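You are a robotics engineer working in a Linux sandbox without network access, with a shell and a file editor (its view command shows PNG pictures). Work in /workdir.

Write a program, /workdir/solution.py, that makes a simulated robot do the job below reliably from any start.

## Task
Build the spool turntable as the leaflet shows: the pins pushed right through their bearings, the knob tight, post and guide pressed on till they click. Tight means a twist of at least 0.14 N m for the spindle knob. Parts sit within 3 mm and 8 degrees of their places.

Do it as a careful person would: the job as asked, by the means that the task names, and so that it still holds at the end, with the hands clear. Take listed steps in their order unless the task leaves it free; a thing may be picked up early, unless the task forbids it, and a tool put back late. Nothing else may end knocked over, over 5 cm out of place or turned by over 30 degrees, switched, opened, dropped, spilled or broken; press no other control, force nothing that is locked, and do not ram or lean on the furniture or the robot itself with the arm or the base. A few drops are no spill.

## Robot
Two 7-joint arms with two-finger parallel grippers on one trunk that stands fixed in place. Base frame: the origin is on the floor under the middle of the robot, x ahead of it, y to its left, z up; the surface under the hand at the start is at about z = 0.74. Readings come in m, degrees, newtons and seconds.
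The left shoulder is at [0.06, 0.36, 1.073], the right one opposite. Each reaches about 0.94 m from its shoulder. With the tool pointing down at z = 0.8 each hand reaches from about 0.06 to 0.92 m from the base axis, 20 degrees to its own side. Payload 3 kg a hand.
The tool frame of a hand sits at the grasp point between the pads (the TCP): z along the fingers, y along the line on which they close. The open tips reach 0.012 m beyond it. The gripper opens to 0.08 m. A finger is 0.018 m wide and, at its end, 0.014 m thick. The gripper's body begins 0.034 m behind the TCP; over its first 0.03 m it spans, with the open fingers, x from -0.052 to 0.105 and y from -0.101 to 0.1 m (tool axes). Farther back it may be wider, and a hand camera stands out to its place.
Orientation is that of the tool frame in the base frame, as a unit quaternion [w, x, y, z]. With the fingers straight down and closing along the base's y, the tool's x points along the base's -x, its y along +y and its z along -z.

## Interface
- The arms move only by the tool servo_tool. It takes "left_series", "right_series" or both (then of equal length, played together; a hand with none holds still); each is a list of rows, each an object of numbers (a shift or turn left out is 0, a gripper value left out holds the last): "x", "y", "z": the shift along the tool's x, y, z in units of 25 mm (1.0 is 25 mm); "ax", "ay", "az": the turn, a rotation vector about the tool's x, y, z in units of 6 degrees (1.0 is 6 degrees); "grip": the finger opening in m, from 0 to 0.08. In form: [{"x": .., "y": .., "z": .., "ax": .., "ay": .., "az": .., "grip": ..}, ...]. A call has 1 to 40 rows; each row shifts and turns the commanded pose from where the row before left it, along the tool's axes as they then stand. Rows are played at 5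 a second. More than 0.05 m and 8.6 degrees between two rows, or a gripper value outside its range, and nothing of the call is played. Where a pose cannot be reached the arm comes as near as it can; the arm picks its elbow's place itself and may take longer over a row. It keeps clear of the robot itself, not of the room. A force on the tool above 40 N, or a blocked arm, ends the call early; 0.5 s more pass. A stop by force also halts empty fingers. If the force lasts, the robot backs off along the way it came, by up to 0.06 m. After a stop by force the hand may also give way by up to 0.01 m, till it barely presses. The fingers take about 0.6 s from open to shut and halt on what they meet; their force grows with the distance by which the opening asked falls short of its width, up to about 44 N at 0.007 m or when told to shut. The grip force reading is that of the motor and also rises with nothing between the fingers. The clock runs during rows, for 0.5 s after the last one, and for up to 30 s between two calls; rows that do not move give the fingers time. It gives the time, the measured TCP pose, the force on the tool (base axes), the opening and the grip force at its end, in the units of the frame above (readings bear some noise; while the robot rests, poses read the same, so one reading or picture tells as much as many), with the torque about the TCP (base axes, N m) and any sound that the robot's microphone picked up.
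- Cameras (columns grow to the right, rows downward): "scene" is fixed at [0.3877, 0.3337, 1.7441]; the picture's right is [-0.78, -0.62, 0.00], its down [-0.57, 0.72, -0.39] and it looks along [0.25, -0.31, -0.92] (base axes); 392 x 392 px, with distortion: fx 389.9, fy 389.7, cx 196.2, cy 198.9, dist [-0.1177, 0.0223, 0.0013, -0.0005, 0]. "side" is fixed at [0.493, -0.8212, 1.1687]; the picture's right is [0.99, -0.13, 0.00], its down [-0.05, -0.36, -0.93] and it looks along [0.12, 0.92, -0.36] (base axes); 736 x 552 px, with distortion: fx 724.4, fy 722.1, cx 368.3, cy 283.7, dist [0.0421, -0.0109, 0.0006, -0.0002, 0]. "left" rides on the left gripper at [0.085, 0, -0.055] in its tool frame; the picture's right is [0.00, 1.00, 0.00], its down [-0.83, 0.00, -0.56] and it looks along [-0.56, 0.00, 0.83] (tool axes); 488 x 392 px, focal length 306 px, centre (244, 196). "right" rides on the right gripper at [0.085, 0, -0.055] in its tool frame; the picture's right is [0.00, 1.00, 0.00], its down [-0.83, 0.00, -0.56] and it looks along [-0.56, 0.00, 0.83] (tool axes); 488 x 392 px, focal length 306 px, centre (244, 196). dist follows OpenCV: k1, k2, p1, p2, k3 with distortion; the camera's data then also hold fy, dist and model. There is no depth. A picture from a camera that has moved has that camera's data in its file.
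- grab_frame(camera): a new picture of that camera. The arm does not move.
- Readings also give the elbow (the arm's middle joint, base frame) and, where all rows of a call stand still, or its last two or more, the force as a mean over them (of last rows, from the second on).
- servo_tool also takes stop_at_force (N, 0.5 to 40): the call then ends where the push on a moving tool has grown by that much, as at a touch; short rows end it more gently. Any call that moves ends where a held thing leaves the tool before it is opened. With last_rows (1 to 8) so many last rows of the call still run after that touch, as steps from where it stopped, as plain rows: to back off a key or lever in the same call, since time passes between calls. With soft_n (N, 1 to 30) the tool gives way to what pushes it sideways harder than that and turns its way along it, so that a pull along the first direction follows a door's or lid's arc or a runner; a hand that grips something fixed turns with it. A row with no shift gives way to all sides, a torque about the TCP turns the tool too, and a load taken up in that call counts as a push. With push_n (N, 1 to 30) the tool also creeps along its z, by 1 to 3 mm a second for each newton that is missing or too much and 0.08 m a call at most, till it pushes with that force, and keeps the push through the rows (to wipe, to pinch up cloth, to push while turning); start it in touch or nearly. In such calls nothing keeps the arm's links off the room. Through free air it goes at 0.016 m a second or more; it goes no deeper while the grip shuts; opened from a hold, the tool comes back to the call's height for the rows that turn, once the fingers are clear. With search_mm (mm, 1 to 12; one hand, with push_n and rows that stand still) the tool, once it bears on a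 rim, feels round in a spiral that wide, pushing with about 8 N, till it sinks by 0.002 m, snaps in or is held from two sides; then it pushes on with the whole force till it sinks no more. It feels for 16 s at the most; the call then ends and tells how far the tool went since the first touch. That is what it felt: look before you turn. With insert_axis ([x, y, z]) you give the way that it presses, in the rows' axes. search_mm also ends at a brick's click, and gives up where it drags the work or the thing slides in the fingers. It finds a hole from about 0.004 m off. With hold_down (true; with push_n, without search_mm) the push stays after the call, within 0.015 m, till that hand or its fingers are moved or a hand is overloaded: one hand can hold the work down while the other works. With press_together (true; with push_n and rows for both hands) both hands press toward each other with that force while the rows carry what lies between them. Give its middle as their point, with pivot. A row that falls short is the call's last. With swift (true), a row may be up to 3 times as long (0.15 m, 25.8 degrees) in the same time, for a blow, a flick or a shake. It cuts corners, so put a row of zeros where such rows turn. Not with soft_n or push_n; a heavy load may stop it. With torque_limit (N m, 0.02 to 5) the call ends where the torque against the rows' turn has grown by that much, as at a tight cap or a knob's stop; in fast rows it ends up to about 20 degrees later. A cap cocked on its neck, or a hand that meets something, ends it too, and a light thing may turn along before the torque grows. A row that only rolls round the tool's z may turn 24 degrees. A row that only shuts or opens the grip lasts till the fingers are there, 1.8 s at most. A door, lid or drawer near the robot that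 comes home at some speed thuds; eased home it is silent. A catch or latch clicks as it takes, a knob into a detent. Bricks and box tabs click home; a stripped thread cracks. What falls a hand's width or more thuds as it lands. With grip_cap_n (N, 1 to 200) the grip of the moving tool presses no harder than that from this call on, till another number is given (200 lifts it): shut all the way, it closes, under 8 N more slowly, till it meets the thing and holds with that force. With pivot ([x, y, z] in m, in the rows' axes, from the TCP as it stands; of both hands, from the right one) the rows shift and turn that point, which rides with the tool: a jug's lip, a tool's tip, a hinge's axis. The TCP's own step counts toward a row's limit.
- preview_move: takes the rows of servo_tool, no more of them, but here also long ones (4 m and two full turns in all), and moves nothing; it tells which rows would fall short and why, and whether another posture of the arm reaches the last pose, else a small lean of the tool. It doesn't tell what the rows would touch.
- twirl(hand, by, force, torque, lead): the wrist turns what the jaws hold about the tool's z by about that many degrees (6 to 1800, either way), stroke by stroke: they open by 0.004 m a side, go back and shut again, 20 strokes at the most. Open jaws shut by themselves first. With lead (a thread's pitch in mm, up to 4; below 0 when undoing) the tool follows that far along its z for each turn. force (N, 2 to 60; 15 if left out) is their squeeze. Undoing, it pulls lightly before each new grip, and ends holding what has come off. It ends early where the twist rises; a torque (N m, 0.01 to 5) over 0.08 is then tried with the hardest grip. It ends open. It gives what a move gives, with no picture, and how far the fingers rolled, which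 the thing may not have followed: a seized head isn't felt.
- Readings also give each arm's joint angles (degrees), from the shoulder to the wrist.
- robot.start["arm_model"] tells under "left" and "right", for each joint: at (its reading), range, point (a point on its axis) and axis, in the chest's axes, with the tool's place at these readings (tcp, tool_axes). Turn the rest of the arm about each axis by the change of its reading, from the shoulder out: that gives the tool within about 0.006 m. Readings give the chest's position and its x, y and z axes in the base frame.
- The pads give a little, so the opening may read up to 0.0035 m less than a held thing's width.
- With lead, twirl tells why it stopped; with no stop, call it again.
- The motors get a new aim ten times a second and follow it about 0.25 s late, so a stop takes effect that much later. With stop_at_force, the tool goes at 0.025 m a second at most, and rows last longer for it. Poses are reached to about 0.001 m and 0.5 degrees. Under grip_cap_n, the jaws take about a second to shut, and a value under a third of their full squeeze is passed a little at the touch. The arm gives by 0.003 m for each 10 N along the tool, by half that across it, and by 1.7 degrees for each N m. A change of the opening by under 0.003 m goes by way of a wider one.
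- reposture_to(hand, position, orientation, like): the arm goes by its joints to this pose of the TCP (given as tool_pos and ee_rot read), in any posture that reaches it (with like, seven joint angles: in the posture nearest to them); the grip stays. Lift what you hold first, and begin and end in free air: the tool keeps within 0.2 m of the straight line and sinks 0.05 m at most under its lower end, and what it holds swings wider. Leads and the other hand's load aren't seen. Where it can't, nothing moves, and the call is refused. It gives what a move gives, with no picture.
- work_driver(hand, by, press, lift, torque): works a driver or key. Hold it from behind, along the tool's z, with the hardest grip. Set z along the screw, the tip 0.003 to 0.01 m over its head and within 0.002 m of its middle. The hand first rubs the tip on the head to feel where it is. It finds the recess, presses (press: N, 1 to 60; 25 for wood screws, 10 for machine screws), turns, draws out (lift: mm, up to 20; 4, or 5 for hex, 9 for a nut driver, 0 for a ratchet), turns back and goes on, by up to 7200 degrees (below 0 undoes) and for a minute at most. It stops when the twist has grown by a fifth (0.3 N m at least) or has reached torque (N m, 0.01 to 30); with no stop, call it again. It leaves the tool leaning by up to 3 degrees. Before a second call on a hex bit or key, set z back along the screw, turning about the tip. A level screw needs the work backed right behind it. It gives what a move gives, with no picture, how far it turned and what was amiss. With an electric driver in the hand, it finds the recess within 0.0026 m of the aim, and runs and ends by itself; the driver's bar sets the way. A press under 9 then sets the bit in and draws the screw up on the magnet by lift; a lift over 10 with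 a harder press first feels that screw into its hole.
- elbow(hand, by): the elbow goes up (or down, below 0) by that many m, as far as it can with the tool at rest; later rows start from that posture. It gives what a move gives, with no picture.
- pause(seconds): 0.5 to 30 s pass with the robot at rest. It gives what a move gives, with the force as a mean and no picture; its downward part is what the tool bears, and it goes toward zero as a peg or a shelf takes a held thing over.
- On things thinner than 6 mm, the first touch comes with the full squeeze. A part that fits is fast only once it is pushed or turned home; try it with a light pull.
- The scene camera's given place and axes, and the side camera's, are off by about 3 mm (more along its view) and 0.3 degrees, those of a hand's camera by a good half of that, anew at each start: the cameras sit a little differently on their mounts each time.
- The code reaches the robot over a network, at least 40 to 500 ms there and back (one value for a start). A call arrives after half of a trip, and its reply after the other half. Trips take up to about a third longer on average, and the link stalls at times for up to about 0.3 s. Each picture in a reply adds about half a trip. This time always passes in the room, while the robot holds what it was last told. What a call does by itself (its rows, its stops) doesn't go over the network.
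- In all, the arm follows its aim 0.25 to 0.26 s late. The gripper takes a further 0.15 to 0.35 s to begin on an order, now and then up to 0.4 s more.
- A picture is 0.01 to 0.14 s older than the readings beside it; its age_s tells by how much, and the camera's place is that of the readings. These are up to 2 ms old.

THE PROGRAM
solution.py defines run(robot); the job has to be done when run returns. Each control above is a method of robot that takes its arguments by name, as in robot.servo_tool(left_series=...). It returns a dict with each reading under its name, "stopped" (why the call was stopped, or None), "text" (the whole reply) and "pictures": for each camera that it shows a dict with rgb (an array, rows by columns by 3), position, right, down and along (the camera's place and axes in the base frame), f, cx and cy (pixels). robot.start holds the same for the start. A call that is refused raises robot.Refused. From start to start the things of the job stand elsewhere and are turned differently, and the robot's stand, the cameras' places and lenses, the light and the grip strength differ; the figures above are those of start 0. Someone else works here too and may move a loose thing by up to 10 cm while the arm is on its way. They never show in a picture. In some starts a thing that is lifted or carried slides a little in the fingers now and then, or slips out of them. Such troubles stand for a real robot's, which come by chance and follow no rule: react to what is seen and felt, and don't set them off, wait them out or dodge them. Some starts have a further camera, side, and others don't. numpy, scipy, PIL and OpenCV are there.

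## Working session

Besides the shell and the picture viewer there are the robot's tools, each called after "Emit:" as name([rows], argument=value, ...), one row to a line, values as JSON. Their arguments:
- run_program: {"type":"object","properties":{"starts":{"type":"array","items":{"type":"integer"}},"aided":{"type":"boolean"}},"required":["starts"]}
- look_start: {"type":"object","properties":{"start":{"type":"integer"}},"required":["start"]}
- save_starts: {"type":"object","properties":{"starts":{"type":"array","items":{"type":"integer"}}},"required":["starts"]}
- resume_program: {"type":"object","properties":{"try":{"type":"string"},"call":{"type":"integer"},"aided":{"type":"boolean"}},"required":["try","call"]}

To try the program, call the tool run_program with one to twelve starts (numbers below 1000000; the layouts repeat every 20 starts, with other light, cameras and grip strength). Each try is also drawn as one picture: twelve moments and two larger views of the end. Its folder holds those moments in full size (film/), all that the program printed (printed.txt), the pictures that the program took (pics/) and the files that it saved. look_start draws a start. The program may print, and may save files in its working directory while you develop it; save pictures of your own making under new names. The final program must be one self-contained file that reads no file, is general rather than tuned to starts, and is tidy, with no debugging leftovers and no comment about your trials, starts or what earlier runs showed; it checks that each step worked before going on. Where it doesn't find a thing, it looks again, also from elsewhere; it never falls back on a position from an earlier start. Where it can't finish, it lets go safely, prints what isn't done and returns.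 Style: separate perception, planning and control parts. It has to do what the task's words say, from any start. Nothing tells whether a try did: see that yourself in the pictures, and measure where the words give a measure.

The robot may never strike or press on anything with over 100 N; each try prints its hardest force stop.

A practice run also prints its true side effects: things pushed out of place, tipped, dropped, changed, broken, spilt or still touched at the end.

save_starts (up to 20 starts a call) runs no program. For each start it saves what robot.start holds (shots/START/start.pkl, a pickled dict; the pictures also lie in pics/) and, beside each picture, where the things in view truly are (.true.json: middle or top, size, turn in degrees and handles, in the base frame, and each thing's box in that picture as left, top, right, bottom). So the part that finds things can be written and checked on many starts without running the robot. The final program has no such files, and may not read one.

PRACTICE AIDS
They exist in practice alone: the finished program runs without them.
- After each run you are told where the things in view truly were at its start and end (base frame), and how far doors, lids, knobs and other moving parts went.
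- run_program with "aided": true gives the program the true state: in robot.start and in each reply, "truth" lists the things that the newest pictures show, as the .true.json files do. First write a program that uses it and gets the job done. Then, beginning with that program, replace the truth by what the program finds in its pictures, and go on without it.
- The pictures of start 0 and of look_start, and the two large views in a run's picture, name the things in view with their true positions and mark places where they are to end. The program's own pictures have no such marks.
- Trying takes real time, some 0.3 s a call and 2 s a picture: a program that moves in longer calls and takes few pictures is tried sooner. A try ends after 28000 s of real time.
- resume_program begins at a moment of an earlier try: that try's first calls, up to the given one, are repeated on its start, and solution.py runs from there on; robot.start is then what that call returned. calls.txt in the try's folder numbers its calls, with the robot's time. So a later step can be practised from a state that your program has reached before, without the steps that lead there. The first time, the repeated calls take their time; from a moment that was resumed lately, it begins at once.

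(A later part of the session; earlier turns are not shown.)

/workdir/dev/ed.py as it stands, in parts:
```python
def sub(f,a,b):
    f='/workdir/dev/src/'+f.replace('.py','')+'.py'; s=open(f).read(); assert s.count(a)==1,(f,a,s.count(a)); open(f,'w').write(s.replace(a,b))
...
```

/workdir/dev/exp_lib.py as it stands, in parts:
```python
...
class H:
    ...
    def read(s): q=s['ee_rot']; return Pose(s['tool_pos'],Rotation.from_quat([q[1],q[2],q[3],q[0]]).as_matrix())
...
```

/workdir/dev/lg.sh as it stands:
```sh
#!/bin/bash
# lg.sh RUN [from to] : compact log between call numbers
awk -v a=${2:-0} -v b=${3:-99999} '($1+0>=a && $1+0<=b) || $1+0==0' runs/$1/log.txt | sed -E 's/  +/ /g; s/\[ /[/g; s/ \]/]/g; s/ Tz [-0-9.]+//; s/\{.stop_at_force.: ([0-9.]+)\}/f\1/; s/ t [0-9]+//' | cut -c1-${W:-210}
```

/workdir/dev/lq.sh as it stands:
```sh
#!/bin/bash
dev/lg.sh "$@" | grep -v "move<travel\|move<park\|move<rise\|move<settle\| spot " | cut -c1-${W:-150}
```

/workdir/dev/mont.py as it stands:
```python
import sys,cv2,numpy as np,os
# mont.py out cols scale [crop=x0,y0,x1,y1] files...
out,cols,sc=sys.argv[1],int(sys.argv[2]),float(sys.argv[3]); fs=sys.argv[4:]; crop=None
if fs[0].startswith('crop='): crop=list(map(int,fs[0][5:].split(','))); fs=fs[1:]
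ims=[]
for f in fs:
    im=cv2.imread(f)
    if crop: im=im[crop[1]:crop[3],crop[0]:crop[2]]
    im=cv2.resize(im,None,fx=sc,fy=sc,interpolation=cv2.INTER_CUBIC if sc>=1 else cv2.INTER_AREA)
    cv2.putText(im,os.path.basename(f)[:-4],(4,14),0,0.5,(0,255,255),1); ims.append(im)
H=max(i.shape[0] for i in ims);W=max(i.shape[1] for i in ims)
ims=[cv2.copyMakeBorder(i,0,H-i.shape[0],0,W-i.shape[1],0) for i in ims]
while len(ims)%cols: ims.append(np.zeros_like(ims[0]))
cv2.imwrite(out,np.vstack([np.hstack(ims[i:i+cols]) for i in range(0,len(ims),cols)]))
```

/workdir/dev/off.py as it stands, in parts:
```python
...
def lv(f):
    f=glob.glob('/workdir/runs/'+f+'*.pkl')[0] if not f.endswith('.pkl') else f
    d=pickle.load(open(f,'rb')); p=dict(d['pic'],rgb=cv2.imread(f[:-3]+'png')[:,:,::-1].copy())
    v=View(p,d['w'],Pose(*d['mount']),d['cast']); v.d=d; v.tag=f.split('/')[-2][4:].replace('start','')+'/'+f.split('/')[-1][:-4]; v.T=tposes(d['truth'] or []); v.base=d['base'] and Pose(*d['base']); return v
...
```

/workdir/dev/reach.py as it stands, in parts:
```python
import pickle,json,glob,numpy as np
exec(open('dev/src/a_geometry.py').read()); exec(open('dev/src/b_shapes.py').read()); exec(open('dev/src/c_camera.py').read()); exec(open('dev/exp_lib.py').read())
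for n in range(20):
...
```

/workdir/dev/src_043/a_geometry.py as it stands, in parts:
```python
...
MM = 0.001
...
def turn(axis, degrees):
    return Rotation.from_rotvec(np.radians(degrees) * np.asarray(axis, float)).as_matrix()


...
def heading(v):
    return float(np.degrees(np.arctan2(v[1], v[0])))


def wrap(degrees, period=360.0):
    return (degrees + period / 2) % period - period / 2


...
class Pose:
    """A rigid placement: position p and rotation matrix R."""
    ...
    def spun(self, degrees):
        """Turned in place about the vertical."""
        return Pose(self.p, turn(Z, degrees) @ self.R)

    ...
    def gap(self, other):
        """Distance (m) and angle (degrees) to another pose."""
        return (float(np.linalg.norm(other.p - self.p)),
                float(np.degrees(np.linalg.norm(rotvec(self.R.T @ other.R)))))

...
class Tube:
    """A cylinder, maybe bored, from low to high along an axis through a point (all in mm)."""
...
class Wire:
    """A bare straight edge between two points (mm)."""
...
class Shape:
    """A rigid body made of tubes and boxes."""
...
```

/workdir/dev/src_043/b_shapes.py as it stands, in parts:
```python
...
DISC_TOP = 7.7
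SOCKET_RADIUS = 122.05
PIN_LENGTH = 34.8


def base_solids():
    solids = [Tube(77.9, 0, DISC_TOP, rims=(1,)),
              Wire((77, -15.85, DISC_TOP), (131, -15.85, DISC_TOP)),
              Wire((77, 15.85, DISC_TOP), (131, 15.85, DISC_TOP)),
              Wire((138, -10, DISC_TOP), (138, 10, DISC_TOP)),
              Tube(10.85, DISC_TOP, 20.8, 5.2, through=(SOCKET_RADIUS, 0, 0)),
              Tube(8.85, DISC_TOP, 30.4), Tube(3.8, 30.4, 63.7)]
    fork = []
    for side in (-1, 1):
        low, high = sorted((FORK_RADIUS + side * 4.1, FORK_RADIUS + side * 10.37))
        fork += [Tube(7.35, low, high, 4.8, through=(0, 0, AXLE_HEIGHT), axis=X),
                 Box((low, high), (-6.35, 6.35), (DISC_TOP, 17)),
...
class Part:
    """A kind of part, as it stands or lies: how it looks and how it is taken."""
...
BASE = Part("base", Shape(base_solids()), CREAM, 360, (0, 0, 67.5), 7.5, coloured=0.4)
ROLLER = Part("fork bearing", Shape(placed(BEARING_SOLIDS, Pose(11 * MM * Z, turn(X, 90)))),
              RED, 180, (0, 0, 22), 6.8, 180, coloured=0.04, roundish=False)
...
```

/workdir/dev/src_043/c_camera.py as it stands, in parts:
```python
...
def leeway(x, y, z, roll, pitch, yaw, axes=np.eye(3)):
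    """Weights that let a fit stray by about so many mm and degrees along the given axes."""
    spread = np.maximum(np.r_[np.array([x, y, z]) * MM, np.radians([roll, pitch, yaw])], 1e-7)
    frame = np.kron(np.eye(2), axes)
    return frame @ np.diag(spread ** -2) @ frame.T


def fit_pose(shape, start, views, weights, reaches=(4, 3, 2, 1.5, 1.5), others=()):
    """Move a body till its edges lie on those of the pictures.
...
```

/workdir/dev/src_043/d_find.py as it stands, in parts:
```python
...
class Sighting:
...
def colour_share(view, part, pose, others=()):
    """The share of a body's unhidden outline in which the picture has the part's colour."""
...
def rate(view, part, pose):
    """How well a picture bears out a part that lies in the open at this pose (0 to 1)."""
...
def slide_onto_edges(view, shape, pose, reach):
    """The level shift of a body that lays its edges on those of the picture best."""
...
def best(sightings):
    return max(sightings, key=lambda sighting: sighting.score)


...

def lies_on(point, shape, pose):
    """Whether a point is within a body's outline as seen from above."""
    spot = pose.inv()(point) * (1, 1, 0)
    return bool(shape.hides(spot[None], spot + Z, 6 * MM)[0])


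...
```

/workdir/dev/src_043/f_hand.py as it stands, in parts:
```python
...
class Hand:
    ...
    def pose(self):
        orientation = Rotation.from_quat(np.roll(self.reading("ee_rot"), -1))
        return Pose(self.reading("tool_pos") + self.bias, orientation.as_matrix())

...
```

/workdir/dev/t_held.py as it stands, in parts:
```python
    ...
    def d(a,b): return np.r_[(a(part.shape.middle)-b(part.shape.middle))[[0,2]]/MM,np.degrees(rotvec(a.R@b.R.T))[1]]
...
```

View /workdir/v/a.png

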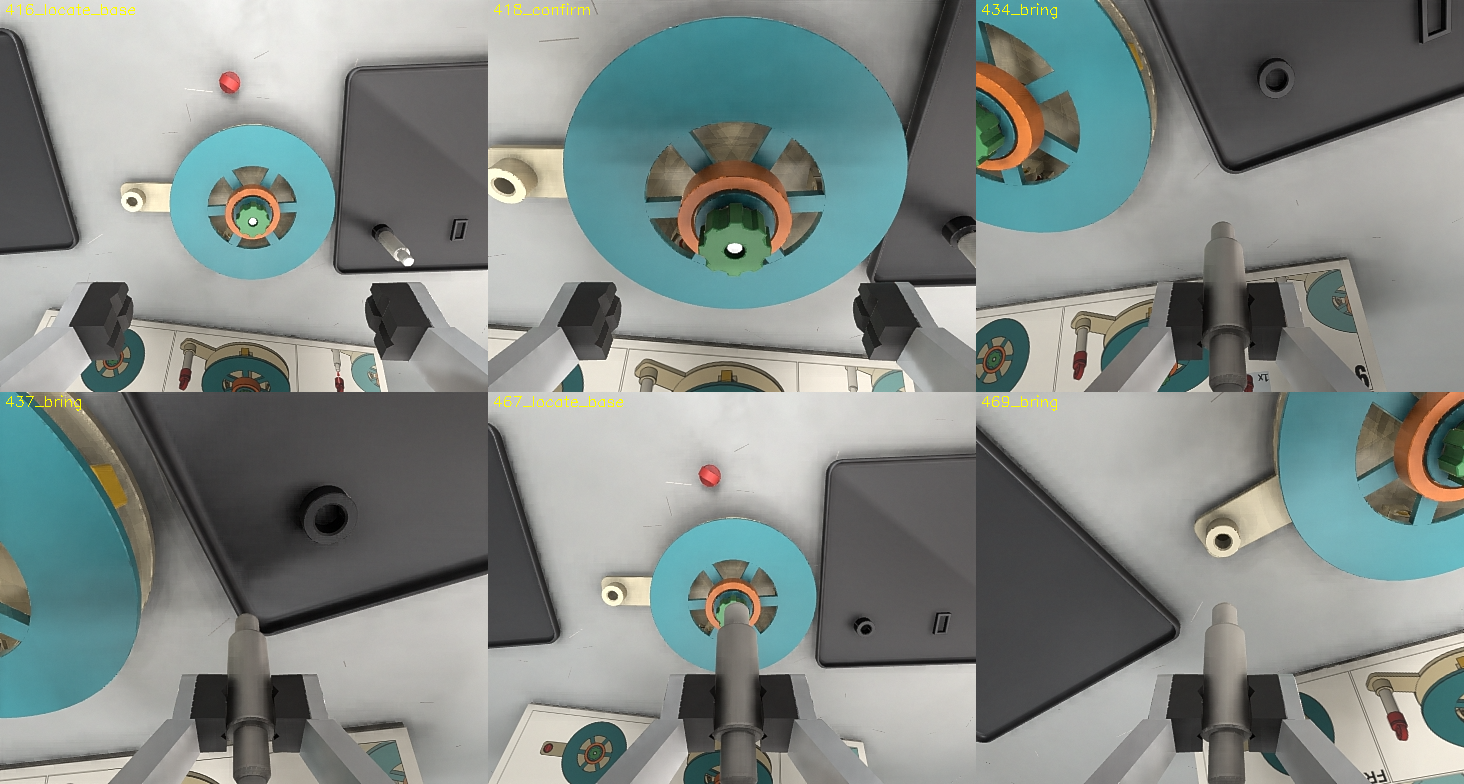

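```bash
cd /workdir; python3 dev/mont.py v/a.png 4 0.8 runs/044_start70/45[0-7]*.png runs/044_start70/472*.png runs/044_start70/48*.png runs/044_start70/49*.png runs/044_start70/5[0-2]*.png; cat dev/src/c_camera.py
```

```text
# ======================================================================================
# Perception: cameras and edge fitting
# ======================================================================================

LOOK = unit(np.array([-0.085, 0, 0.125]))
NOMINAL_MOUNT = Pose((0.085, 0, -0.055), np.array([Y, np.cross(LOOK, Y), LOOK]).T)
DIRECTIONS = 8


def stated_camera(picture):
    axes = np.array([picture["right"], picture["down"], picture["along"]], float).T
    return Pose(picture["position"], Rotation.from_matrix(axes).as_matrix())


def weakest_way(merits, normals):
    """The mean merit of edge points, weighted toward the direction in which it is lowest."""
    angles = np.arange(DIRECTIONS) * np.pi / DIRECTIONS
    facing = (np.c_[np.cos(angles), np.sin(angles)] @ normals.T) ** 4 + 1e-6
    return np.tensordot(facing / facing.sum(1, keepdims=True), merits, 1).min(0)


class View:
    """One picture from a hand's camera, with the pose of the tool when it was taken."""

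    def __init__(self, picture, opening, mount=NOMINAL_MOUNT, cast=1.0):
        self.rgb = np.asarray(picture["rgb"])
        self.focal = float(picture["f"])
        self.centre = np.array([picture["cx"], picture["cy"]]) - 0.5
        self.size = np.array(self.rgb.shape[1::-1])
        self.tool = stated_camera(picture) @ NOMINAL_MOUNT.inv()
        self.opening, self.fingers, self.held = opening, finger_shape(opening), []
        self.recalibrate(mount, cast)

    def recalibrate(self, mount, cast):
        self.mount = mount
        self.smooth = cv2.GaussianBlur((self.rgb / cast).astype(np.float32), (0, 0), 0.6)

    @property
    def camera(self):
        return self.tool @ self.mount

    def project(self, points):
        local = self.camera.inv()(points)
        return local[..., :2] / np.maximum(local[..., 2:], 1e-3) * self.focal + self.centre

    def rays(self, pixels):
        flat = (np.asarray(pixels) - self.centre) / self.focal
        return flat @ self.camera.R[:, :2].T + self.camera.z

    def on_level(self, pixels, height):
        """The points at that height which show at the pixels."""
        eye, rays = self.camera.p, self.rays(pixels)
        return eye + rays * (height - eye[2]) / np.minimum(rays[..., 2:], -1e-3)

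    def hsv(self):
        return cv2.cvtColor(self.smooth, cv2.COLOR_RGB2HSV)

    def mask(self, colour):
        hue, richness, light = np.moveaxis(self.hsv, 2, 0)
        return ((np.abs(wrap(hue - colour.hue)) <= colour.spread) & (light > 12)
                & (richness >= colour.palest) & (richness <= colour.richest))

    def covered(self, pixels, shape, pose, grow=0.0):
        """Which of the pixels a body covers."""
        back, eye = pose.inv(), self.camera.p
        return shape.hides(back(eye + self.rays(pixels)), back(eye), grow)

    def shows(self, points, others=()):
        """Which points are in the picture and behind neither the fingers nor other bodies."""
        pixels, eye = self.project(points), self.camera.p
        seen = (pixels > 4).all(1) & (pixels < self.size - 5).all(1)
        for shape, pose, grow in [(self.fingers, self.tool, 0.3 * MM)] + [
                (shape, pose, -SKIN) for shape, pose in [*others, *self.held]]:
            back = pose.inv()
            seen[seen] = ~shape.hides(back(points[seen]), back(eye), grow)
        return seen

    def visible_edges(self, shape, pose, others=()):
        """Edge points of a body that the picture shows: place, pixel and the edge's normal."""
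        eye = pose.inv()(self.camera.p)
        points, tangents = shape.edges(eye)
        keep = ~shape.hides(points, eye)
        keep[keep] = self.shows(pose(points[keep]), others)
        places = pose(points[keep])
        pixels = self.project(places)
        along = unit(self.project(pose(points[keep] + 1e-4 * tangents[keep])) - pixels)
        return places, pixels, np.c_[-along[:, 1], along[:, 0]]

    def nearest_edges(self, pixels, normals, reach):
        """How far along each normal the picture has an edge (pixels), and how strong it is."""
        steps = np.arange(-reach - 1.5, reach + 1.51, 0.5)
        across = pixels[:, None] + steps[None, :, None] * normals[:, None]
        along = np.c_[-normals[:, 1], normals[:, 0]][:, None]
        profile = 0
        for offset in (-0.8, 0, 0.8):
            grid = (across + offset * along).astype(np.float32)
            profile = profile + cv2.remap(self.smooth, grid[..., 0], grid[..., 1],
                                          cv2.INTER_CUBIC, borderMode=cv2.BORDER_REPLICATE) / 3
        slope = np.linalg.norm(profile[:, 2:] - profile[:, :-2], axis=2)
        before, middle, after, steps = slope[:, :-2], slope[:, 1:-1], slope[:, 2:], steps[2:-2]
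        merit = ((middle >= after) & (middle > before)) * np.sqrt(middle) * np.exp(
            -0.5 * (steps / (0.7 * reach)) ** 2)
        best = np.arange(len(pixels)), merit.argmax(1)
        a, b, c = before[best], middle[best], after[best]
        found = merit[best] > 0
        offset = steps[best[1]] + 0.25 * (a - c) / np.minimum(a - 2 * b + c, -1e-6)
        return np.where(found, offset, 0), b * found

    def edge_maps(self):
        """For each direction, how clearly every pixel lies on an edge across it (0 to 1)."""
        dx = cv2.Sobel(self.smooth, -1, 1, 0, scale=0.125)
        dy = cv2.Sobel(self.smooth, -1, 0, 1, scale=0.125)
        whole = np.sqrt((dx ** 2 + dy ** 2).sum(2)) + 1e-3
        maps = []
        for a in np.arange(DIRECTIONS) * np.pi / DIRECTIONS:
            slope = np.linalg.norm(np.cos(a) * dx + np.sin(a) * dy, axis=2)
            maps.append((slope / whole) ** 4 * slope ** 2 / (slope ** 2 + 8.0 ** 2))
        return np.array(maps, np.float32)

    def edge_merit(self, pixels, normals):
        """How clearly each edge point lies on a like edge at each of its trial pixels."""
        which = np.round(np.arctan2(normals[:, 1], normals[:, 0]) / np.pi * DIRECTIONS)
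        cells = np.clip(np.round(pixels).astype(int), 0, self.size - 1)
        return self.edge_maps[which.astype(int)[:, None] % DIRECTIONS, cells[..., 1], cells[..., 0]]

    def best_shift(self, pixels, normals, reach):
        """The shift in the picture that lays edge points on edges best, and how well."""
        shifts = np.mgrid[-reach:reach + 1, -reach:reach + 1].reshape(2, -1).T
        merits = weakest_way(self.edge_merit(np.round(pixels).astype(int)[:, None] + shifts,
                                             normals), normals)
        return shifts[merits.argmax()], float(merits.max())


def leeway(x, y, z, roll, pitch, yaw, axes=np.eye(3)):
    """Weights that let a fit stray by about so many mm and degrees along the given axes."""
    spread = np.maximum(np.r_[np.array([x, y, z]) * MM, np.radians([roll, pitch, yaw])], 1e-7)
    frame = np.kron(np.eye(2), axes)
    return frame @ np.diag(spread ** -2) @ frame.T


def fit_pose(shape, start, views, weights, reaches=(4, 3, 2, 1.5, 1.5), others=()):
    """Move a body till its edges lie on those of the pictures.

    Gives the pose and the share of the visible edge points that found an edge.
    """
    pose, support = start, 0.0
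    for reach in reaches:
        rows, gaps, strengths = [], [], []
        for view in views:
            places, pixels, normals = view.visible_edges(shape, pose, others)
            if len(places) < 8:
                continue
            gap, strength = view.nearest_edges(pixels, normals, reach)
            local = view.camera.inv()(places)
            pull = np.c_[normals, -(normals * local[:, :2]).sum(1) / local[:, 2]]
            pull = (pull * view.focal / local[:, 2:]) @ view.camera.R.T
            rows.append(np.c_[pull, np.cross(places - pose.p, pull)])
            gaps.append(gap)
            strengths.append(strength)
        if not rows:
            return pose, 0.0
        rows, gaps, strengths = np.vstack(rows), np.concatenate(gaps), np.concatenate(strengths)
        home = np.r_[start.p - pose.p, rotvec(start.R @ pose.R.T)]
        step = np.zeros(6)
        for _ in range(6):
            trust = np.clip((strengths - 2) / 15, 0, 1) / (
                1 + ((gaps - rows @ step) / (0.25 * reach)) ** 2)
            step = np.linalg.solve(rows.T @ (rows * trust[:, None]) + weights,
                                   rows.T @ (trust * gaps) + weights @ home)
        pose = pose.nudged(step)
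        support = float(np.mean((np.abs(gaps - rows @ step) < 0.8) & (strengths > 4)))
    return pose, support


def colour_cast(view):
    """The camera's tint, from the pale things in its picture."""
    pixels = view.smooth.reshape(-1, 3)
    light = pixels.mean(1)
    pale = (light > np.median(light)) & (np.ptp(pixels, axis=1) < 0.3 * light)
    return np.median(pixels[pale] / light[pale, None], axis=0) if pale.any() else np.ones(3)


def find_mount(views):
    """Where the camera really sits on its gripper, from where its pictures show the pads."""
    lens = Pose(NOMINAL_MOUNT.p)
    pads = Shape(placed(pad_edges(views[0].opening), lens.inv()))
    own = [copy.copy(view) for view in views]
    for view in own:
        view.tool, view.mount, view.fingers = Pose(), NOMINAL_MOUNT, pads
    starts = []
    for view in own:
        tries = []
        for depth in np.arange(-8, 8.1, 1.0) * MM:
            pose = lens.shifted(depth * unit(-lens.p))
            _, pixels, normals = view.visible_edges(pads, pose)
            shift, merit = view.best_shift(pixels, normals, 28)
            tries.append((merit, pose.shifted(NOMINAL_MOUNT.R[:, :2] @ shift * 0.093 / view.focal)))
        starts.append(max(tries, key=lambda t: t[0])[1])
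    weights = leeway(3, 3, 3, 0.1, 0.1, 0.2, NOMINAL_MOUNT.R)
    pose, _ = max((fit_pose(pads, start, own, weights, (3, 2, 1.5, 1.5)) for start in starts),
                  key=lambda fit: fit[1])
    return lens @ pose.inv() @ NOMINAL_MOUNT
```

View /workdir/v/a.png

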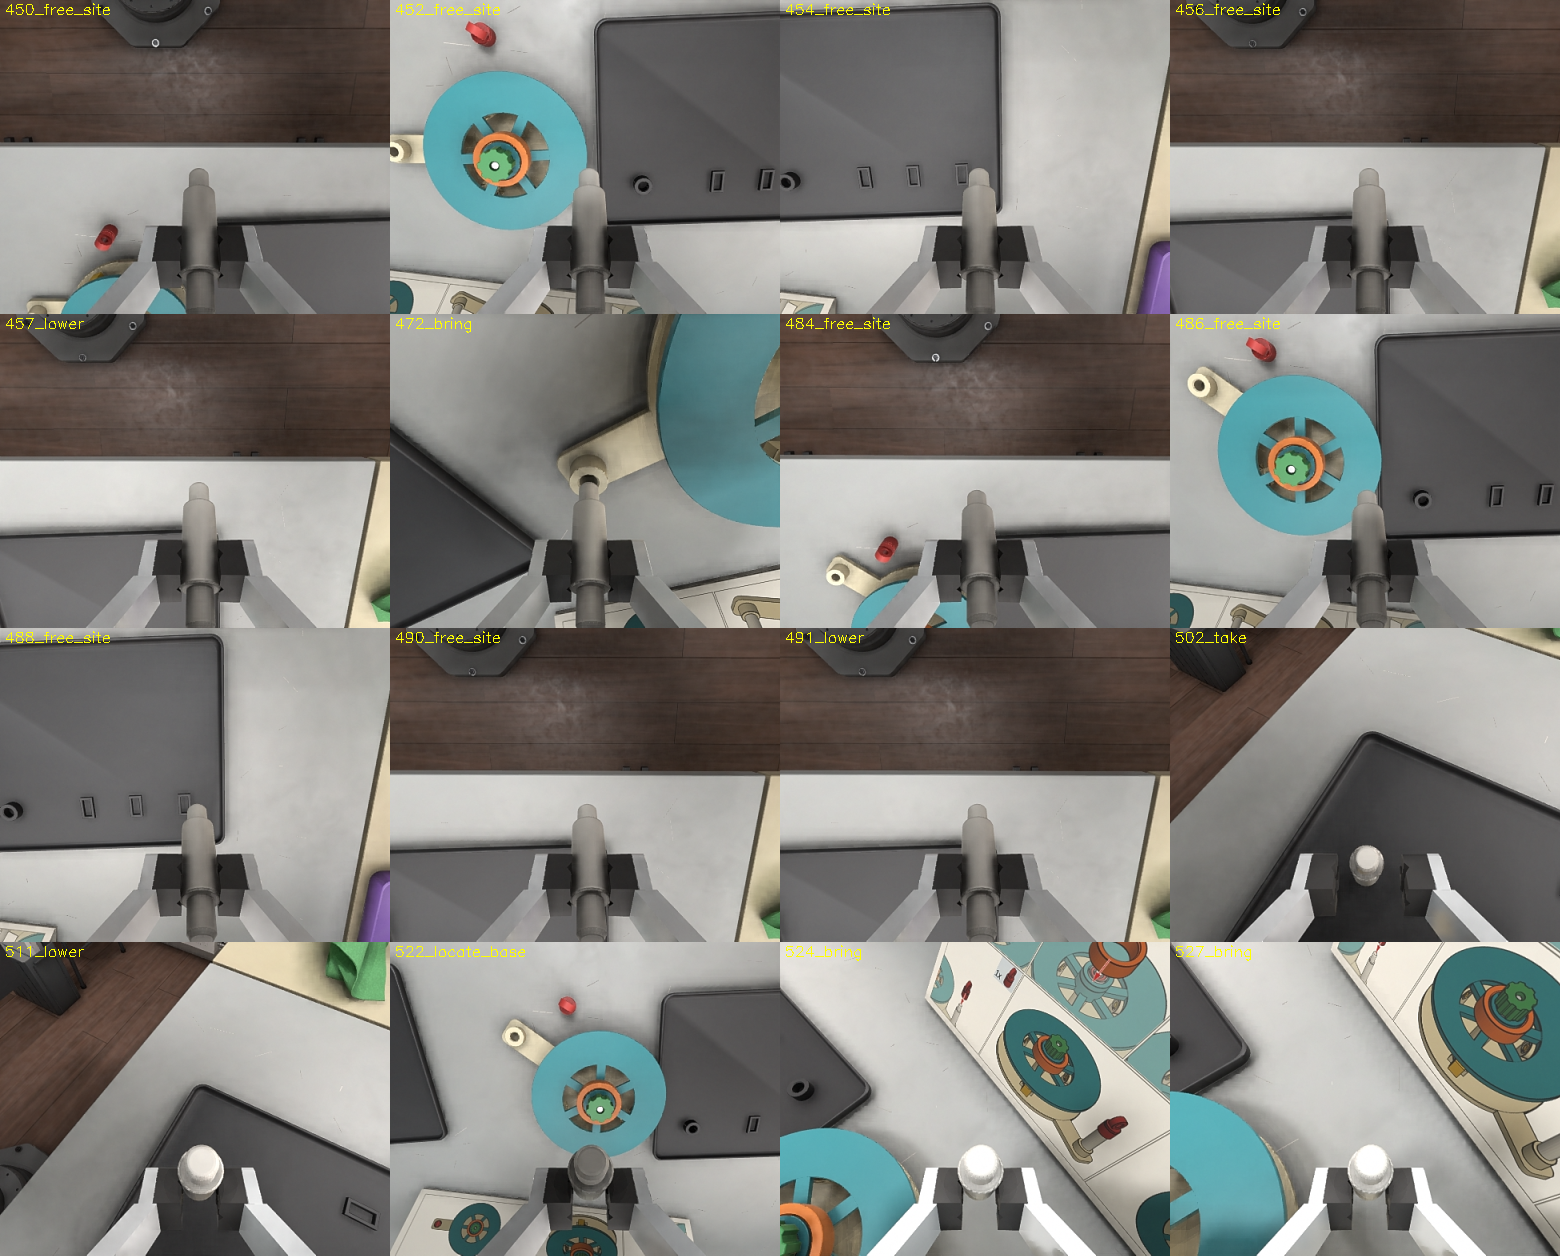

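```bash
cd /workdir; ls dev; cat dev/ed.py; ls dev/*.py | xargs grep -l "pkl" | head -30; nproc; cat dev/src/a_geometry.py
```

```text
P_cam.pkl
P_cam2.pkl
P_fing.pkl
P_free.pkl
P_tcp.pkl
a.py
debug.py
ed.py
ev.sh
exp_lib.py
layouts.pkl
lf.sh
lg.sh
lib0.py
lq.sh
m_base.py
m_base2.py
m_fing.py
m_parts.py
meas.py
mk.sh
mont.py
off.py
plot.py
reach.py
src
src_027
src_033
src_041
src_043
src_old
t_col.py
t_det.py
t_fall.py
t_held.py
t_pair.py
t_site.py
t_stuck.py
t_track.py
unused.py
x_drop.py
x_res.py
def sub(f,a,b):
    f='/workdir/dev/src/'+f.replace('.py','')+'.py'; s=open(f).read(); assert s.count(a)==1,(f,a,s.count(a)); open(f,'w').write(s.replace(a,b))
def between(f,a,b,new):
    f='/workdir/dev/src/'+f.replace('.py','')+'.py'; s=open(f).read(); assert s.count(a)==1,(a,s.count(a)); i=s.index(a); j=s.index(b,i+1) if b else len(s); open(f,'w').write(s[:i]+new+s[j:])
dev/debug.py
dev/exp_lib.py
dev/lib0.py
dev/m_base.py
dev/m_base2.py
dev/m_fing.py
dev/m_parts.py
dev/off.py
dev/reach.py
dev/t_col.py
dev/t_fall.py
dev/t_held.py
dev/t_pair.py
dev/t_site.py
dev/t_track.py
2
"""Builds the spool turntable in the order of its leaflet.

Perception fits edge models of the parts to the pictures of the two hand cameras. Planning picks
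grips, routes and viewpoints that are in easy reach and clear of the leaflet. Control moves a hand,
mostly by touch. The job ties them together: it fetches a part, fits it and looks whether it sits,
and after a setback it looks again and tries anew.
"""
import copy
import functools
import itertools
from dataclasses import dataclass, replace

import cv2
import numpy as np
from scipy.spatial import cKDTree
from scipy.spatial.transform import Rotation

MM = 0.001
X, Y, Z = np.eye(3)


# ======================================================================================
# Geometry
# ======================================================================================

def unit(v):
    return v / np.maximum(np.linalg.norm(v, axis=-1, keepdims=True), 1e-12)


def turn(axis, degrees):
    return Rotation.from_rotvec(np.radians(degrees) * np.asarray(axis, float)).as_matrix()


def rotvec(matrix):
    return Rotation.from_matrix(matrix).as_rotvec()


def heading(v):
    return float(np.degrees(np.arctan2(v[1], v[0])))


def wrap(degrees, period=360.0):
    return (degrees + period / 2) % period - period / 2


def angle_between(a, b):
    return float(np.degrees(np.arccos(np.clip(unit(a) @ unit(b), -1, 1))))


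def swing(a, b):
    """The smallest rotation that takes direction a to direction b."""
    axis = np.cross(a, b)
    if np.linalg.norm(axis) < 1e-9:
        axis = np.cross(a, X if abs(unit(a)[0]) < 0.9 else Y)
    return turn(unit(axis), angle_between(a, b))


class Pose:
    """A rigid placement: position p and rotation matrix R."""

    def __init__(self, p=(0, 0, 0), R=None):
        self.p = np.array(p, float)
        self.R = np.eye(3) if R is None else np.array(R, float)

    def __matmul__(self, other):
        return Pose(self.p + self.R @ other.p, self.R @ other.R)

    def __call__(self, points):
        return np.asarray(points, float) @ self.R.T + self.p

    def inv(self):
        return Pose(-self.R.T @ self.p, self.R.T)

    def shifted(self, offset):
        return Pose(self.p + offset, self.R)

    def raised(self, millimetres):
        return self.shifted(millimetres * MM * Z)

    def nudged(self, step):
        """Shifted by step[:3] and turned in place by step[3:] (radians), in the outer axes."""
        return Pose(self.p + step[:3], Rotation.from_rotvec(step[3:]).as_matrix() @ self.R)

    def spun(self, degrees):
        """Turned in place about the vertical."""
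        return Pose(self.p, turn(Z, degrees) @ self.R)

    def righted(self, pivot, up=Z):
        """Swung about one of its points till its z lies along up."""
        R = swing(self.z, up) @ self.R
        return Pose(self(pivot) - R @ pivot, R)

    def toward(self, other, share):
        return self.nudged(share * np.r_[other.p - self.p, rotvec(other.R @ self.R.T)])

    def gap(self, other):
        """Distance (m) and angle (degrees) to another pose."""
        return (float(np.linalg.norm(other.p - self.p)),
                float(np.degrees(np.linalg.norm(rotvec(self.R.T @ other.R)))))

    x = property(lambda self: self.R[:, 0])
    y = property(lambda self: self.R[:, 1])
    z = property(lambda self: self.R[:, 2])
    yaw = property(lambda self: wrap(heading(self.y) - 90))


def at(x=0.0, y=0.0, z=0.0, yaw=0.0):
    """An upright pose, given in mm and degrees."""
    return Pose(np.array([x, y, z]) * MM, turn(Z, yaw))


def slab(origin, direction, half):
    """Where rays enter and leave the layer from -half to half."""
    direction = np.where(np.abs(direction) < 1e-12, 1e-12, direction)
    a, b = (-half - origin) / direction, (half - origin) / direction
    return np.minimum(a, b), np.maximum(a, b)


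def circle_span(origin, direction, radius):
    """Where rays enter and leave an endless cylinder about z (an empty span if they miss)."""
    a = np.maximum((direction[:, :2] ** 2).sum(1), 1e-15)
    b = (origin[:, :2] * direction[:, :2]).sum(1)
    disc = b * b - a * ((origin[:, :2] ** 2).sum(1) - radius ** 2)
    root = np.sqrt(np.maximum(disc, 0))
    return np.where(disc > 0, (-b - root) / a, 1.0), np.where(disc > 0, (-b + root) / a, -1.0)


SKIN = 0.15 * MM


def sample_count(length):
    return int(np.clip(2.07 * np.sqrt(length / MM) + 0.17 * length / MM, 3, 140))


def line_samples(a, b):
    n = sample_count(np.linalg.norm(b - a))
    share = (np.arange(n)[:, None] + 1.0) / (n + 1)
    return a + share * (b - a), np.tile(unit(b - a), (n, 1))


class Tube:
    """A cylinder, maybe bored, from low to high along an axis through a point (all in mm)."""

    def __init__(self, radius, low, high, bore=0.0, through=(0, 0, 0), axis=Z, rims=(-1, 1)):
        self.radius, self.bore, self.half = radius * MM, bore * MM, (high - low) / 2 * MM
        self.pose = Pose((np.array(through, float) + axis * (low + high) / 2) * MM, swing(Z, axis))
        self.rims = rims

    def ring(self, radius, side, count):
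        a = (np.arange(count) + 0.5) * 2 * np.pi / count
        points = np.c_[radius * np.cos(a), radius * np.sin(a), np.full(count, side * self.half)]
        return points, np.c_[-np.sin(a), np.cos(a), np.zeros(count)]

    def edges(self, eye):
        found = [self.ring(r, side, sample_count(2 * np.pi * r) + 8)
                 for r in (self.radius, self.bore) if r for side in self.rims]
        reach = np.hypot(eye[0], eye[1])
        if self.half > 1.1 * MM and reach > self.radius:
            for side in (-1, 1):
                a = np.arctan2(eye[1], eye[0]) + side * np.arccos(self.radius / reach)
                flank = self.radius * np.array([np.cos(a), np.sin(a), 0])
                found.append(line_samples(flank - self.half * Z, flank + self.half * Z))
        return found

    def blocks(self, origin, direction, grow):
        near, far = slab(origin[:, 2], direction[:, 2], max(self.half + grow, 1e-6))
        a, b = circle_span(origin, direction, self.radius + grow)
        near, far = np.maximum(np.maximum(near, a), 0), np.minimum(np.minimum(far, b), 1)
        hit = near < far
        if self.bore > max(grow, 0):
            a, b = circle_span(origin, direction, self.bore - grow)
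            hit &= ~((a <= near) & (far <= b))
        return hit

    def hull(self):
        return np.vstack([self.ring(self.radius, side, 20)[0] for side in (-1, 1)])


class Box:
    """A block between the given bounds (mm)."""

    def __init__(self, xs, ys, zs):
        bounds = np.sort(np.array([xs, ys, zs], float)) * MM
        self.half = (bounds[:, 1] - bounds[:, 0]) / 2
        self.pose = Pose(bounds.mean(1))

    def edges(self, eye):
        return [line_samples(a, b) for a, b in itertools.combinations(self.hull(), 2)
                if np.count_nonzero(a != b) == 1]

    def blocks(self, origin, direction, grow):
        near, far = slab(origin, direction, self.half + grow)
        return np.maximum(near.max(1), 0) < np.minimum(far.min(1), 1)

    def hull(self):
        return np.array(list(itertools.product((-1, 1), repeat=3))) * self.half


class Wire:
    """A bare straight edge between two points (mm)."""

    def __init__(self, a, b):
        self.ends, self.pose = np.array([a, b], float) * MM, Pose()

    def edges(self, eye):
        return [line_samples(*self.ends)]

    def blocks(self, origin, direction, grow):
        return np.zeros(len(origin), bool)

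    def hull(self):
        return self.ends


def placed(solids, pose):
    """Copies of the solids, moved as a group."""
    copies = [copy.copy(solid) for solid in solids]
    for solid in copies:
        solid.pose = pose @ solid.pose
    return copies


class Shape:
    """A rigid body made of tubes and boxes."""

    def __init__(self, solids):
        self.solids = solids
        self.hulls = [s.pose(s.hull()) for s in solids]
        self.points = np.vstack(self.hulls)
        self.middle = (self.points.min(0) + self.points.max(0)) / 2

    def core(self):
        """The solids that look the same however the body is turned about z."""
        return Shape([s for s in self.solids if isinstance(s, Tube)
                      and s.pose.z[2] > 0.99 and np.hypot(*s.pose.p[:2]) < 0.1 * MM])

    def edges(self, eye):
        """Points and tangents along all edges and outlines for an eye, in the body's frame."""
        points, tangents = [], []
        for solid in self.solids:
            for p, t in solid.edges(solid.pose.inv()(eye)):
                points.append(solid.pose(p))
                tangents.append(t @ solid.pose.R.T)
        return np.vstack(points), np.vstack(tangents)

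    def hides(self, points, eye, grow=-SKIN):
        hidden = np.zeros(len(points), bool)
        for solid in self.solids:
            back = solid.pose.inv()
            local = back(points)
            hidden |= solid.blocks(local, back(eye) - local, grow)
        return hidden
```

```bash
cd /workdir; cat dev/off.py dev/t_held.py; python3 - <<'E'
import glob,pickle,collections
c=collections.Counter()
for f in glob.glob('runs/*/*_*.pkl'):
    try: d=pickle.load(open(f,'rb'))
    except Exception as e: continue
    if isinstance(d,dict) and 'done' in d:
        k=f.split('/')[-1].split('_',1)[1][:-4]
        if k in('locate_base','look_round','free_site','make_room'): c[k,d['done']>=7]+=1
print(c)
E
W=170 dev/lq.sh 044_start71 0 2000 | grep -B14 -A12 SETBACK
```

```text
import glob,os,pickle,time,sys
for _f in sorted(glob.glob('/workdir/dev/src/*.py')): exec(compile(open(_f).read(),_f,'exec'))
np.set_printoptions(suppress=True,linewidth=200,precision=2)
def tposes(truth):
    T={}
    for t in truth:
        n=t['name'].split()[-1]
        if 'yaw' not in t: continue
        c=np.array(t['centre']); Rz=turn(Z,t['yaw']); foot=np.r_[c[:2],t['foot_top_z'][0]]
        if n=='base': P=Pose(foot-Rz@[.030,0,0],Rz)
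        elif n=='pin': P=Pose(c+Rz@[.0105,0,-.007],Rz@turn(Z,180))
        elif n=='bearing': n='roller' if t['tilt']>45 else 'bearing'; P=Pose(c-[0,0,.011 if n=='roller' else .0035],Rz)
        elif n=='knob': P=Pose(foot,turn(Z,t['yaw']+9))
        else: P=Pose(foot,Rz)
        T.setdefault(n,[]).append(P)
    return T
PARTS=dict(base=BASE,roller=ROLLER,bearing=BEARING,pin=PIN,platter=PLATTER,collar=COLLAR,knob=KNOB,post=POST,guide=GUIDE)
def views016(d):
    fs=sorted(glob.glob(d+'/*.pkl')); out={}; T={}
    for i,f in enumerate(fs):
        p,mp,mR,w,tr=pickle.load(open(f,'rb')); n=f.split('/')[-1][4:-4]
        if n in('sl0','sr0'):
            cast=colour_cast(View(p,w)); _,mp,mR,_,_=pickle.load(open(fs[i+2],'rb'))
        for t in tr: T[(t['name'],tuple(t['centre']))]=t
        out[n]=View(p,w,Pose(mp,mR),cast)
    return out,tposes(T.values())
def crop(v,shape,P,others=(),half=None,size=200,text=''):
    _,px,n=v.visible_edges(shape,P,others); c=v.project(P(shape.points)); mid=(c.min(0)+c.max(0))/2; half=half or max(np.ptp(c,axis=0).max()*0.75,20)
    k=size/2/half; M=np.array([[k,0,size/2-k*mid[0]],[0,k,size/2-k*mid[1]]]); im=cv2.warpAffine(v.rgb[:,:,::-1].copy(),M,(size,size),flags=cv2.INTER_CUBIC)
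    if len(px):
        g,s=v.nearest_edges(px,n,1.5)
        for p,ok in zip(px,(abs(g)<0.8)&(s>4)): cv2.circle(im,tuple(np.round((p-mid)*k+size/2).astype(int).tolist()),1 if size>250 else 0,(0,255,0) if ok else (255,0,255),-1)
    cv2.putText(im,text,(2,12),0,0.4,(0,255,255),1); return im
def sheet(ims,cols,out='v/a.png'):
    while len(ims)%cols: ims.append(np.zeros_like(ims[0]))
    cv2.imwrite('/workdir/'+out,np.vstack([np.hstack(ims[i:i+cols]) for i in range(0,len(ims),cols)]))
def lv(f):
    f=glob.glob('/workdir/runs/'+f+'*.pkl')[0] if not f.endswith('.pkl') else f
    d=pickle.load(open(f,'rb')); p=dict(d['pic'],rgb=cv2.imread(f[:-3]+'png')[:,:,::-1].copy())
    v=View(p,d['w'],Pose(*d['mount']),d['cast']); v.d=d; v.tag=f.split('/')[-2][4:].replace('start','')+'/'+f.split('/')[-1][:-4]; v.T=tposes(d['truth'] or []); v.base=d['base'] and Pose(*d['base']); return v
BYNAME={p.name:p for p in PARTS.values()}; BYNAME.update({"upright bearing":ROLLER,"flat bearing":BEARING}); KEY={n:[k for k,q in PARTS.items() if q is p][0] for n,p in BYNAME.items()}
class _B(Bench):
    def __init__(s): s.work,s.done=BASE,[]
WORK=[]; _b=_B()
for _st in STEPS: WORK.append(_b.work); _b.add(_st)
exec(open('dev/off.py').read())
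rng=np.random.default_rng(0); R={}
for f in sorted(glob.glob('runs/019_start*/*_bring.pkl'))[int(sys.argv[1])::3]:
    v=lv(f)
    if not v.d['load']: continue
    n,g=v.d['load']; g=Pose(*g); part=BYNAME[n]
    def d(a,b): return np.r_[(a(part.shape.middle)-b(part.shape.middle))[[0,2]]/MM,np.degrees(rotvec(a.R@b.R.T))[1]]
    s=fit_held(v,part,g)
    if ('start1/' in f or 'start5/' in f) and v.d['done']==4: print(v.tag,d(s.pose,g),round(s.score,2)); continue
    g2=g.nudged(np.r_[rng.normal()*.3*MM,0,-rng.uniform(2,5)*MM,0,np.radians(rng.uniform(-3,3))*(part is not ROLLER),0])
    s2=fit_held(v,part,g2)
    R.setdefault(n,[]).append(np.r_[d(s.pose,g),d(s2.pose,s.pose),s.score])
for n,r in R.items():
    r=np.array(r); print(n,len(r),'still rms',np.sqrt((r[:,:3]**2).mean(0)),'max',abs(r[:,:3]).max(0),'| slid rms',np.sqrt((r[:,3:6]**2).mean(0)),'max',abs(r[:,3:6]).max(0),'sup',r[:,6].min().round(2))
Counter({('look_round', False): 1290, ('free_site', False): 464, ('locate_base', False): 264, ('locate_base', True): 91, ('look_round', True): 62, ('make_room', False): 22, ('free_site', True): 8, ('make_room', True): 2})
410 STEP post clicked into its socket
415 refine post [606.5 354.6 746.]|0 0.66 
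415 refine post [606.5 354.6 746.]|0 0.65 
415 grasp plan [606.5 354.6 790.]|15 lean 0 cramp 0.0
417 take [606.6 354.5 746.]|0 d [0. -0.1 -0.] 0.0 0.82
418 > l probe<reach_down 5 f3.0 [605.4 355.1 802.8]|15 F [0. -0.1 0.] w 25.9 0 
421 settle err [0.2 0.5 -0.8]
422 > l probe<reach_down 7 f3.0 [606.1 355. 788.9]|15 F [0.1 -0.4 1.1] w 25.9 0 
423 . l set_opening<grasp 1 [606.1 355. 789.]|15 F [0.2 -0.5 0.3] w 17.2 0 
424 . l set_opening<grasp 1 [606.1 355. 789.]|15 F [0.3 -0.2 0.] w 14.1 37 
427 held post [-0.4 -0.1 51.3] d [0. -0.1 8.3] [0. -0. 0.] 0.38
427 follow [508.9 178.5 739.7]|-129 d [-0.6 0.8 0.] -0.0 0.77
429 > l probe<bring 4 f3.0 STOP [432.8 82.5 818.7]|-24 F [0.4 -0.5 0.5] w 13.1 37 
430 > l probe<bring 1 f3.0 STOP [432.8 82.6 817.9]|-24 F [0.1 -0.4 0.] w 13.1 37 
430 SETBACK the hand met something on the way down
431 . l regroup<install 3 [432.8 82.5 817.9]|-24 F [0.2 -0.1 0.5] w 13.1 38 
436 held post [-0.3 -0.1 59.2] d [0. 0. 8.] [0. -0.1 0.] 0.68
436 follow [508.4 178.5 739.7]|-129 d [-0.2 -0.4 -0.] -0.0 0.77
438 > l probe<bring 5 f3.0 [431.8 84.4 823.7]|-24 F [0.1 -0.5 0.1] w 13.1 37 
439 held post [-0.2 -0.1 59.3] d [0.1 0. 0.] [0. 0. 0.] 0.72
439 follow [508.5 178.4 739.7]|-129 d [0.1 -0.1 0.] 0.1 0.78
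442 settle err [-0.4 -0. 0.3]
443 > l probe<feel_down 18 f3.0 STOP [432.5 83. 807.7]|-24 F [-0.8 -1.3 -1.3] w 13.1 37 ['heard: snap']
444 > l probe<feel_down 4 f3.0 STOP [432.7 82.8 807.5]|-24 F [-0.5 1. 0.7] w 13.1 37 
445 > l probe<click_on 9 f12 STOP [432.3 82.8 807.4]|-24 F [-0.9 0.9 1.2] w 13.1 36 
446 > l probe<click_on 8 f12 STOP [432.3 82.8 807.4]|-24 F [-0.6 0. 0.7] w 13.1 37 
447 . l set_opening<release 1 [432.3 83.9 807.5]|-24 F [0.6 0. -0.1] w 22.4 0 
```

```bash
cd /workdir; cat > /tmp/e.py <<'E'
exec(open('/workdir/dev/ed.py').read())
sub('b_shapes','''PIN_LENGTH = 34.8


def base_solids():
    solids = [Tube(77.9, 0, DISC_TOP, rims=(1,)),
              Wire((77, -15.85, DISC_TOP), (131, -15.85, DISC_TOP)),
              Wire((77, 15.85, DISC_TOP), (131, 15.85, DISC_TOP)),
              Wire((138, -10, DISC_TOP), (138, 10, DISC_TOP)),
              Tube(10.85, DISC_TOP, 20.8, 5.2, through=(SOCKET_RADIUS, 0, 0)),
''','''PIN_LENGTH = 34.8


def socket_solids(start):
    """The post's socket and the arm that carries it, from that radius outward."""
    return [Tube(10.85, DISC_TOP, 20.8, 5.2, through=(SOCKET_RADIUS, 0, 0)),
            Wire((start, -15.85, DISC_TOP), (131, -15.85, DISC_TOP)),
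            Wire((start, 15.85, DISC_TOP), (131, 15.85, DISC_TOP)),
            Wire((138, -10, DISC_TOP), (138, 10, DISC_TOP))]


def base_solids():
    solids = [Tube(77.9, 0, DISC_TOP, rims=(1,)), *socket_solids(77),
''')
sub('b_shapes','''ROLLER = Part("fork''','''SOCKET = replace(BASE, shape=Shape(socket_solids(100)), coloured=0.25)
ROLLER = Part("fork''')
sub('d_find','''def lies_on(point''','''def turn_by_socket(view, base):
    """The base, turned so that its socket lies where the picture shows one."""
    starts = sorted((slide_onto_edges(view, SOCKET.shape, base.spun(yaw), 2)
                     for yaw in np.arange(0, 360, 1.5)), key=lambda start: -start.score)
    poses = [fit_pose(SOCKET.shape, start.pose, [view], leeway(1, 1, 1, 0, 0, 2), (2, 1.5))[0]
             for start in starts[:12]]
    socket = best(Sighting(pose, rate(view, SOCKET, pose)) for pose in poses)
    yaw = heading(socket.pose(SOCKET_RADIUS * MM * X) - base.p)
    return Sighting(Pose(base.p, turn(Z, yaw)), socket.score)


def lies_on(point''')
E
python3 /tmp/e.py; cat > dev/t_yaw.py <<'E'
exec(open('dev/off.py').read())
fs=sorted(glob.glob('runs/0[2-9]*/*_locate_base.pkl'))[int(sys.argv[1])::2]
for f in fs:
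    v=lv(f); n=v.d['done']
    nx=[g for g in sorted(glob.glob(os.path.dirname(f)+'/*_*.pkl'),key=lambda g:int(os.path.basename(g).split('_')[0])) if int(os.path.basename(g).split('_')[0])>int(os.path.basename(f).split('_')[0])]
    if not nx: continue
    b=pickle.load(open(nx[0],'rb'))['base']
    if b is None: continue
    b=Pose(*b)
    if v.base and b.gap(v.base)[0]==0: continue
    t=time.time(); s=turn_by_socket(v,b); t=time.time()-t
    wrong=max(rate(v,SOCKET,fit_pose(SOCKET.shape,slide_onto_edges(v,SOCKET.shape,s.pose.spun(y),2).pose,[v],leeway(1,1,1,0,0,2),(2,))[0]) for y in np.arange(12,349,3))
    print(v.tag,n,round(v.opening/MM),'dyaw %.1f score %.2f col %.2f wrong %.2f t %.1f'%(wrap(s.pose.yaw-b.yaw),s.score,colour_share(v,SOCKET,s.pose),wrong,t),flush=True)
E
(OMP_NUM_THREADS=1 timeout 550 python3 dev/t_yaw.py 0 > /tmp/y0 2>&1 & OMP_NUM_THREADS=1 timeout 550 python3 dev/t_yaw.py 1 > /tmp/y1 2>&1; wait); cat /tmp/y0 /tmp/y1 > /tmp/y; wc -l /tmp/y; echo dyaw; awk '$5>1.5||$5<-1.5' /tmp/y; echo low; sort -k7 -n /tmp/y | head -12; echo col; sort -k9 -n /tmp/y | head -8; echo wrong; sort -k11 -n /tmp/y | tail -12
```

```text
312 /tmp/y
dyaw
17/433_locate_base 9 80 dyaw -23.5 score 0.81 col 1.00 wrong 0.09 t 0.4
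31/405_locate_base 9 80 dyaw 166.4 score 0.82 col 1.00 wrong 0.06 t 0.4
51/433_locate_base 9 79 dyaw -81.5 score 0.84 col 1.00 wrong 0.09 t 0.4
5/281_locate_base 3 80 dyaw -2.1 score 0.49 col 0.53 wrong 0.13 t 0.4
68/434_locate_base 9 80 dyaw 156.2 score 0.83 col 1.00 wrong 0.11 t 0.4
46/432_locate_base 9 80 dyaw 169.4 score 0.83 col 0.99 wrong 0.13 t 0.4
38/339_locate_base 7 80 dyaw 159.2 score 0.85 col 1.00 wrong 0.09 t 0.4
5/158_locate_base 2 80 dyaw 2.7 score 0.40 col 0.74 wrong 0.00 t 0.4
70/416_locate_base 9 80 dyaw -144.9 score 0.85 col 0.47 wrong 0.08 t 0.4
70/522_locate_base 10 14 dyaw -98.5 score 0.86 col 0.98 wrong 0.09 t 0.4
low
14/400_locate_base 3 80 dyaw 0.1 score 0.40 col 0.51 wrong 0.05 t 0.4
5/158_locate_base 2 80 dyaw 2.7 score 0.40 col 0.74 wrong 0.00 t 0.4
5/286_locate_base 3 80 dyaw 0.2 score 0.47 col 0.58 wrong 0.00 t 0.4
5/333_locate_base 3 80 dyaw -0.1 score 0.47 col 0.49 wrong 0.00 t 0.4
5/284_locate_base 3 80 dyaw 0.2 score 0.48 col 0.57 wrong 0.00 t 0.4
5/281_locate_base 3 80 dyaw -2.1 score 0.49 col 0.53 wrong 0.13 t 0.4
14/373_locate_base 3 80 dyaw -0.0 score 0.50 col 0.47 wrong 0.00 t 0.4
14/475_locate_base 3 80 dyaw -0.0 score 0.50 col 0.47 wrong 0.00 t 0.4
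5/332_locate_base 3 80 dyaw 0.1 score 0.51 col 0.54 wrong 0.00 t 0.4
5/308_locate_base 3 80 dyaw -0.1 score 0.52 col 0.49 wrong 0.00 t 0.4
5/402_locate_base 3 80 dyaw -0.0 score 0.52 col 0.51 wrong 0.00 t 0.4
5/406_locate_base 3 80 dyaw 0.2 score 0.52 col 0.52 wrong 0.00 t 0.4
col
12/338_locate_base 3 80 dyaw -0.1 score 0.58 col 0.44 wrong 0.00 t 0.4
5/429_locate_base 3 80 dyaw -0.1 score 0.52 col 0.45 wrong 0.00 t 0.4
14/373_locate_base 3 80 dyaw -0.0 score 0.50 col 0.47 wrong 0.00 t 0.4
14/475_locate_base 3 80 dyaw -0.0 score 0.50 col 0.47 wrong 0.00 t 0.4
5/310_locate_base 3 80 dyaw -0.1 score 0.59 col 0.47 wrong 0.00 t 0.4
70/416_locate_base 9 80 dyaw -144.9 score 0.85 col 0.47 wrong 0.08 t 0.4
5/454_locate_base 3 80 dyaw -0.1 score 0.61 col 0.48 wrong 0.00 t 0.4
5/287_locate_base 3 80 dyaw 0.1 score 0.58 col 0.49 wrong 0.00 t 0.4
wrong
6/139_locate_base 2 80 dyaw 0.0 score 0.84 col 1.00 wrong 0.13 t 0.4
6/261_locate_base 2 80 dyaw -0.1 score 0.84 col 1.00 wrong 0.13 t 0.4
70/026_locate_base 0 80 dyaw 0.0 score 0.85 col 0.98 wrong 0.13 t 0.4
10/128_locate_base 2 80 dyaw -0.0 score 0.90 col 0.98 wrong 0.14 t 0.4
10/221_locate_base 3 80 dyaw -0.0 score 0.54 col 0.82 wrong 0.14 t 0.4
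17/454_locate_base 10 14 dyaw 0.0 score 0.84 col 1.00 wrong 0.14 t 0.4
31/426_locate_base 10 14 dyaw 0.0 score 0.86 col 1.00 wrong 0.14 t 0.4
1/048_locate_base 0 80 dyaw 0.1 score 0.87 col 1.00 wrong 0.15 t 0.4
1/242_locate_base 2 80 dyaw -0.0 score 0.87 col 1.00 wrong 0.15 t 0.4
70/545_locate_base 10 80 dyaw 0.1 score 0.87 col 0.79 wrong 0.15 t 0.4
41/486_locate_base 11 80 dyaw -0.2 score 0.56 col 1.00 wrong 0.16 t 0.4
71/434_locate_base 10 13 dyaw 0.1 score 0.83 col 1.00 wrong 0.18 t 0.4
```

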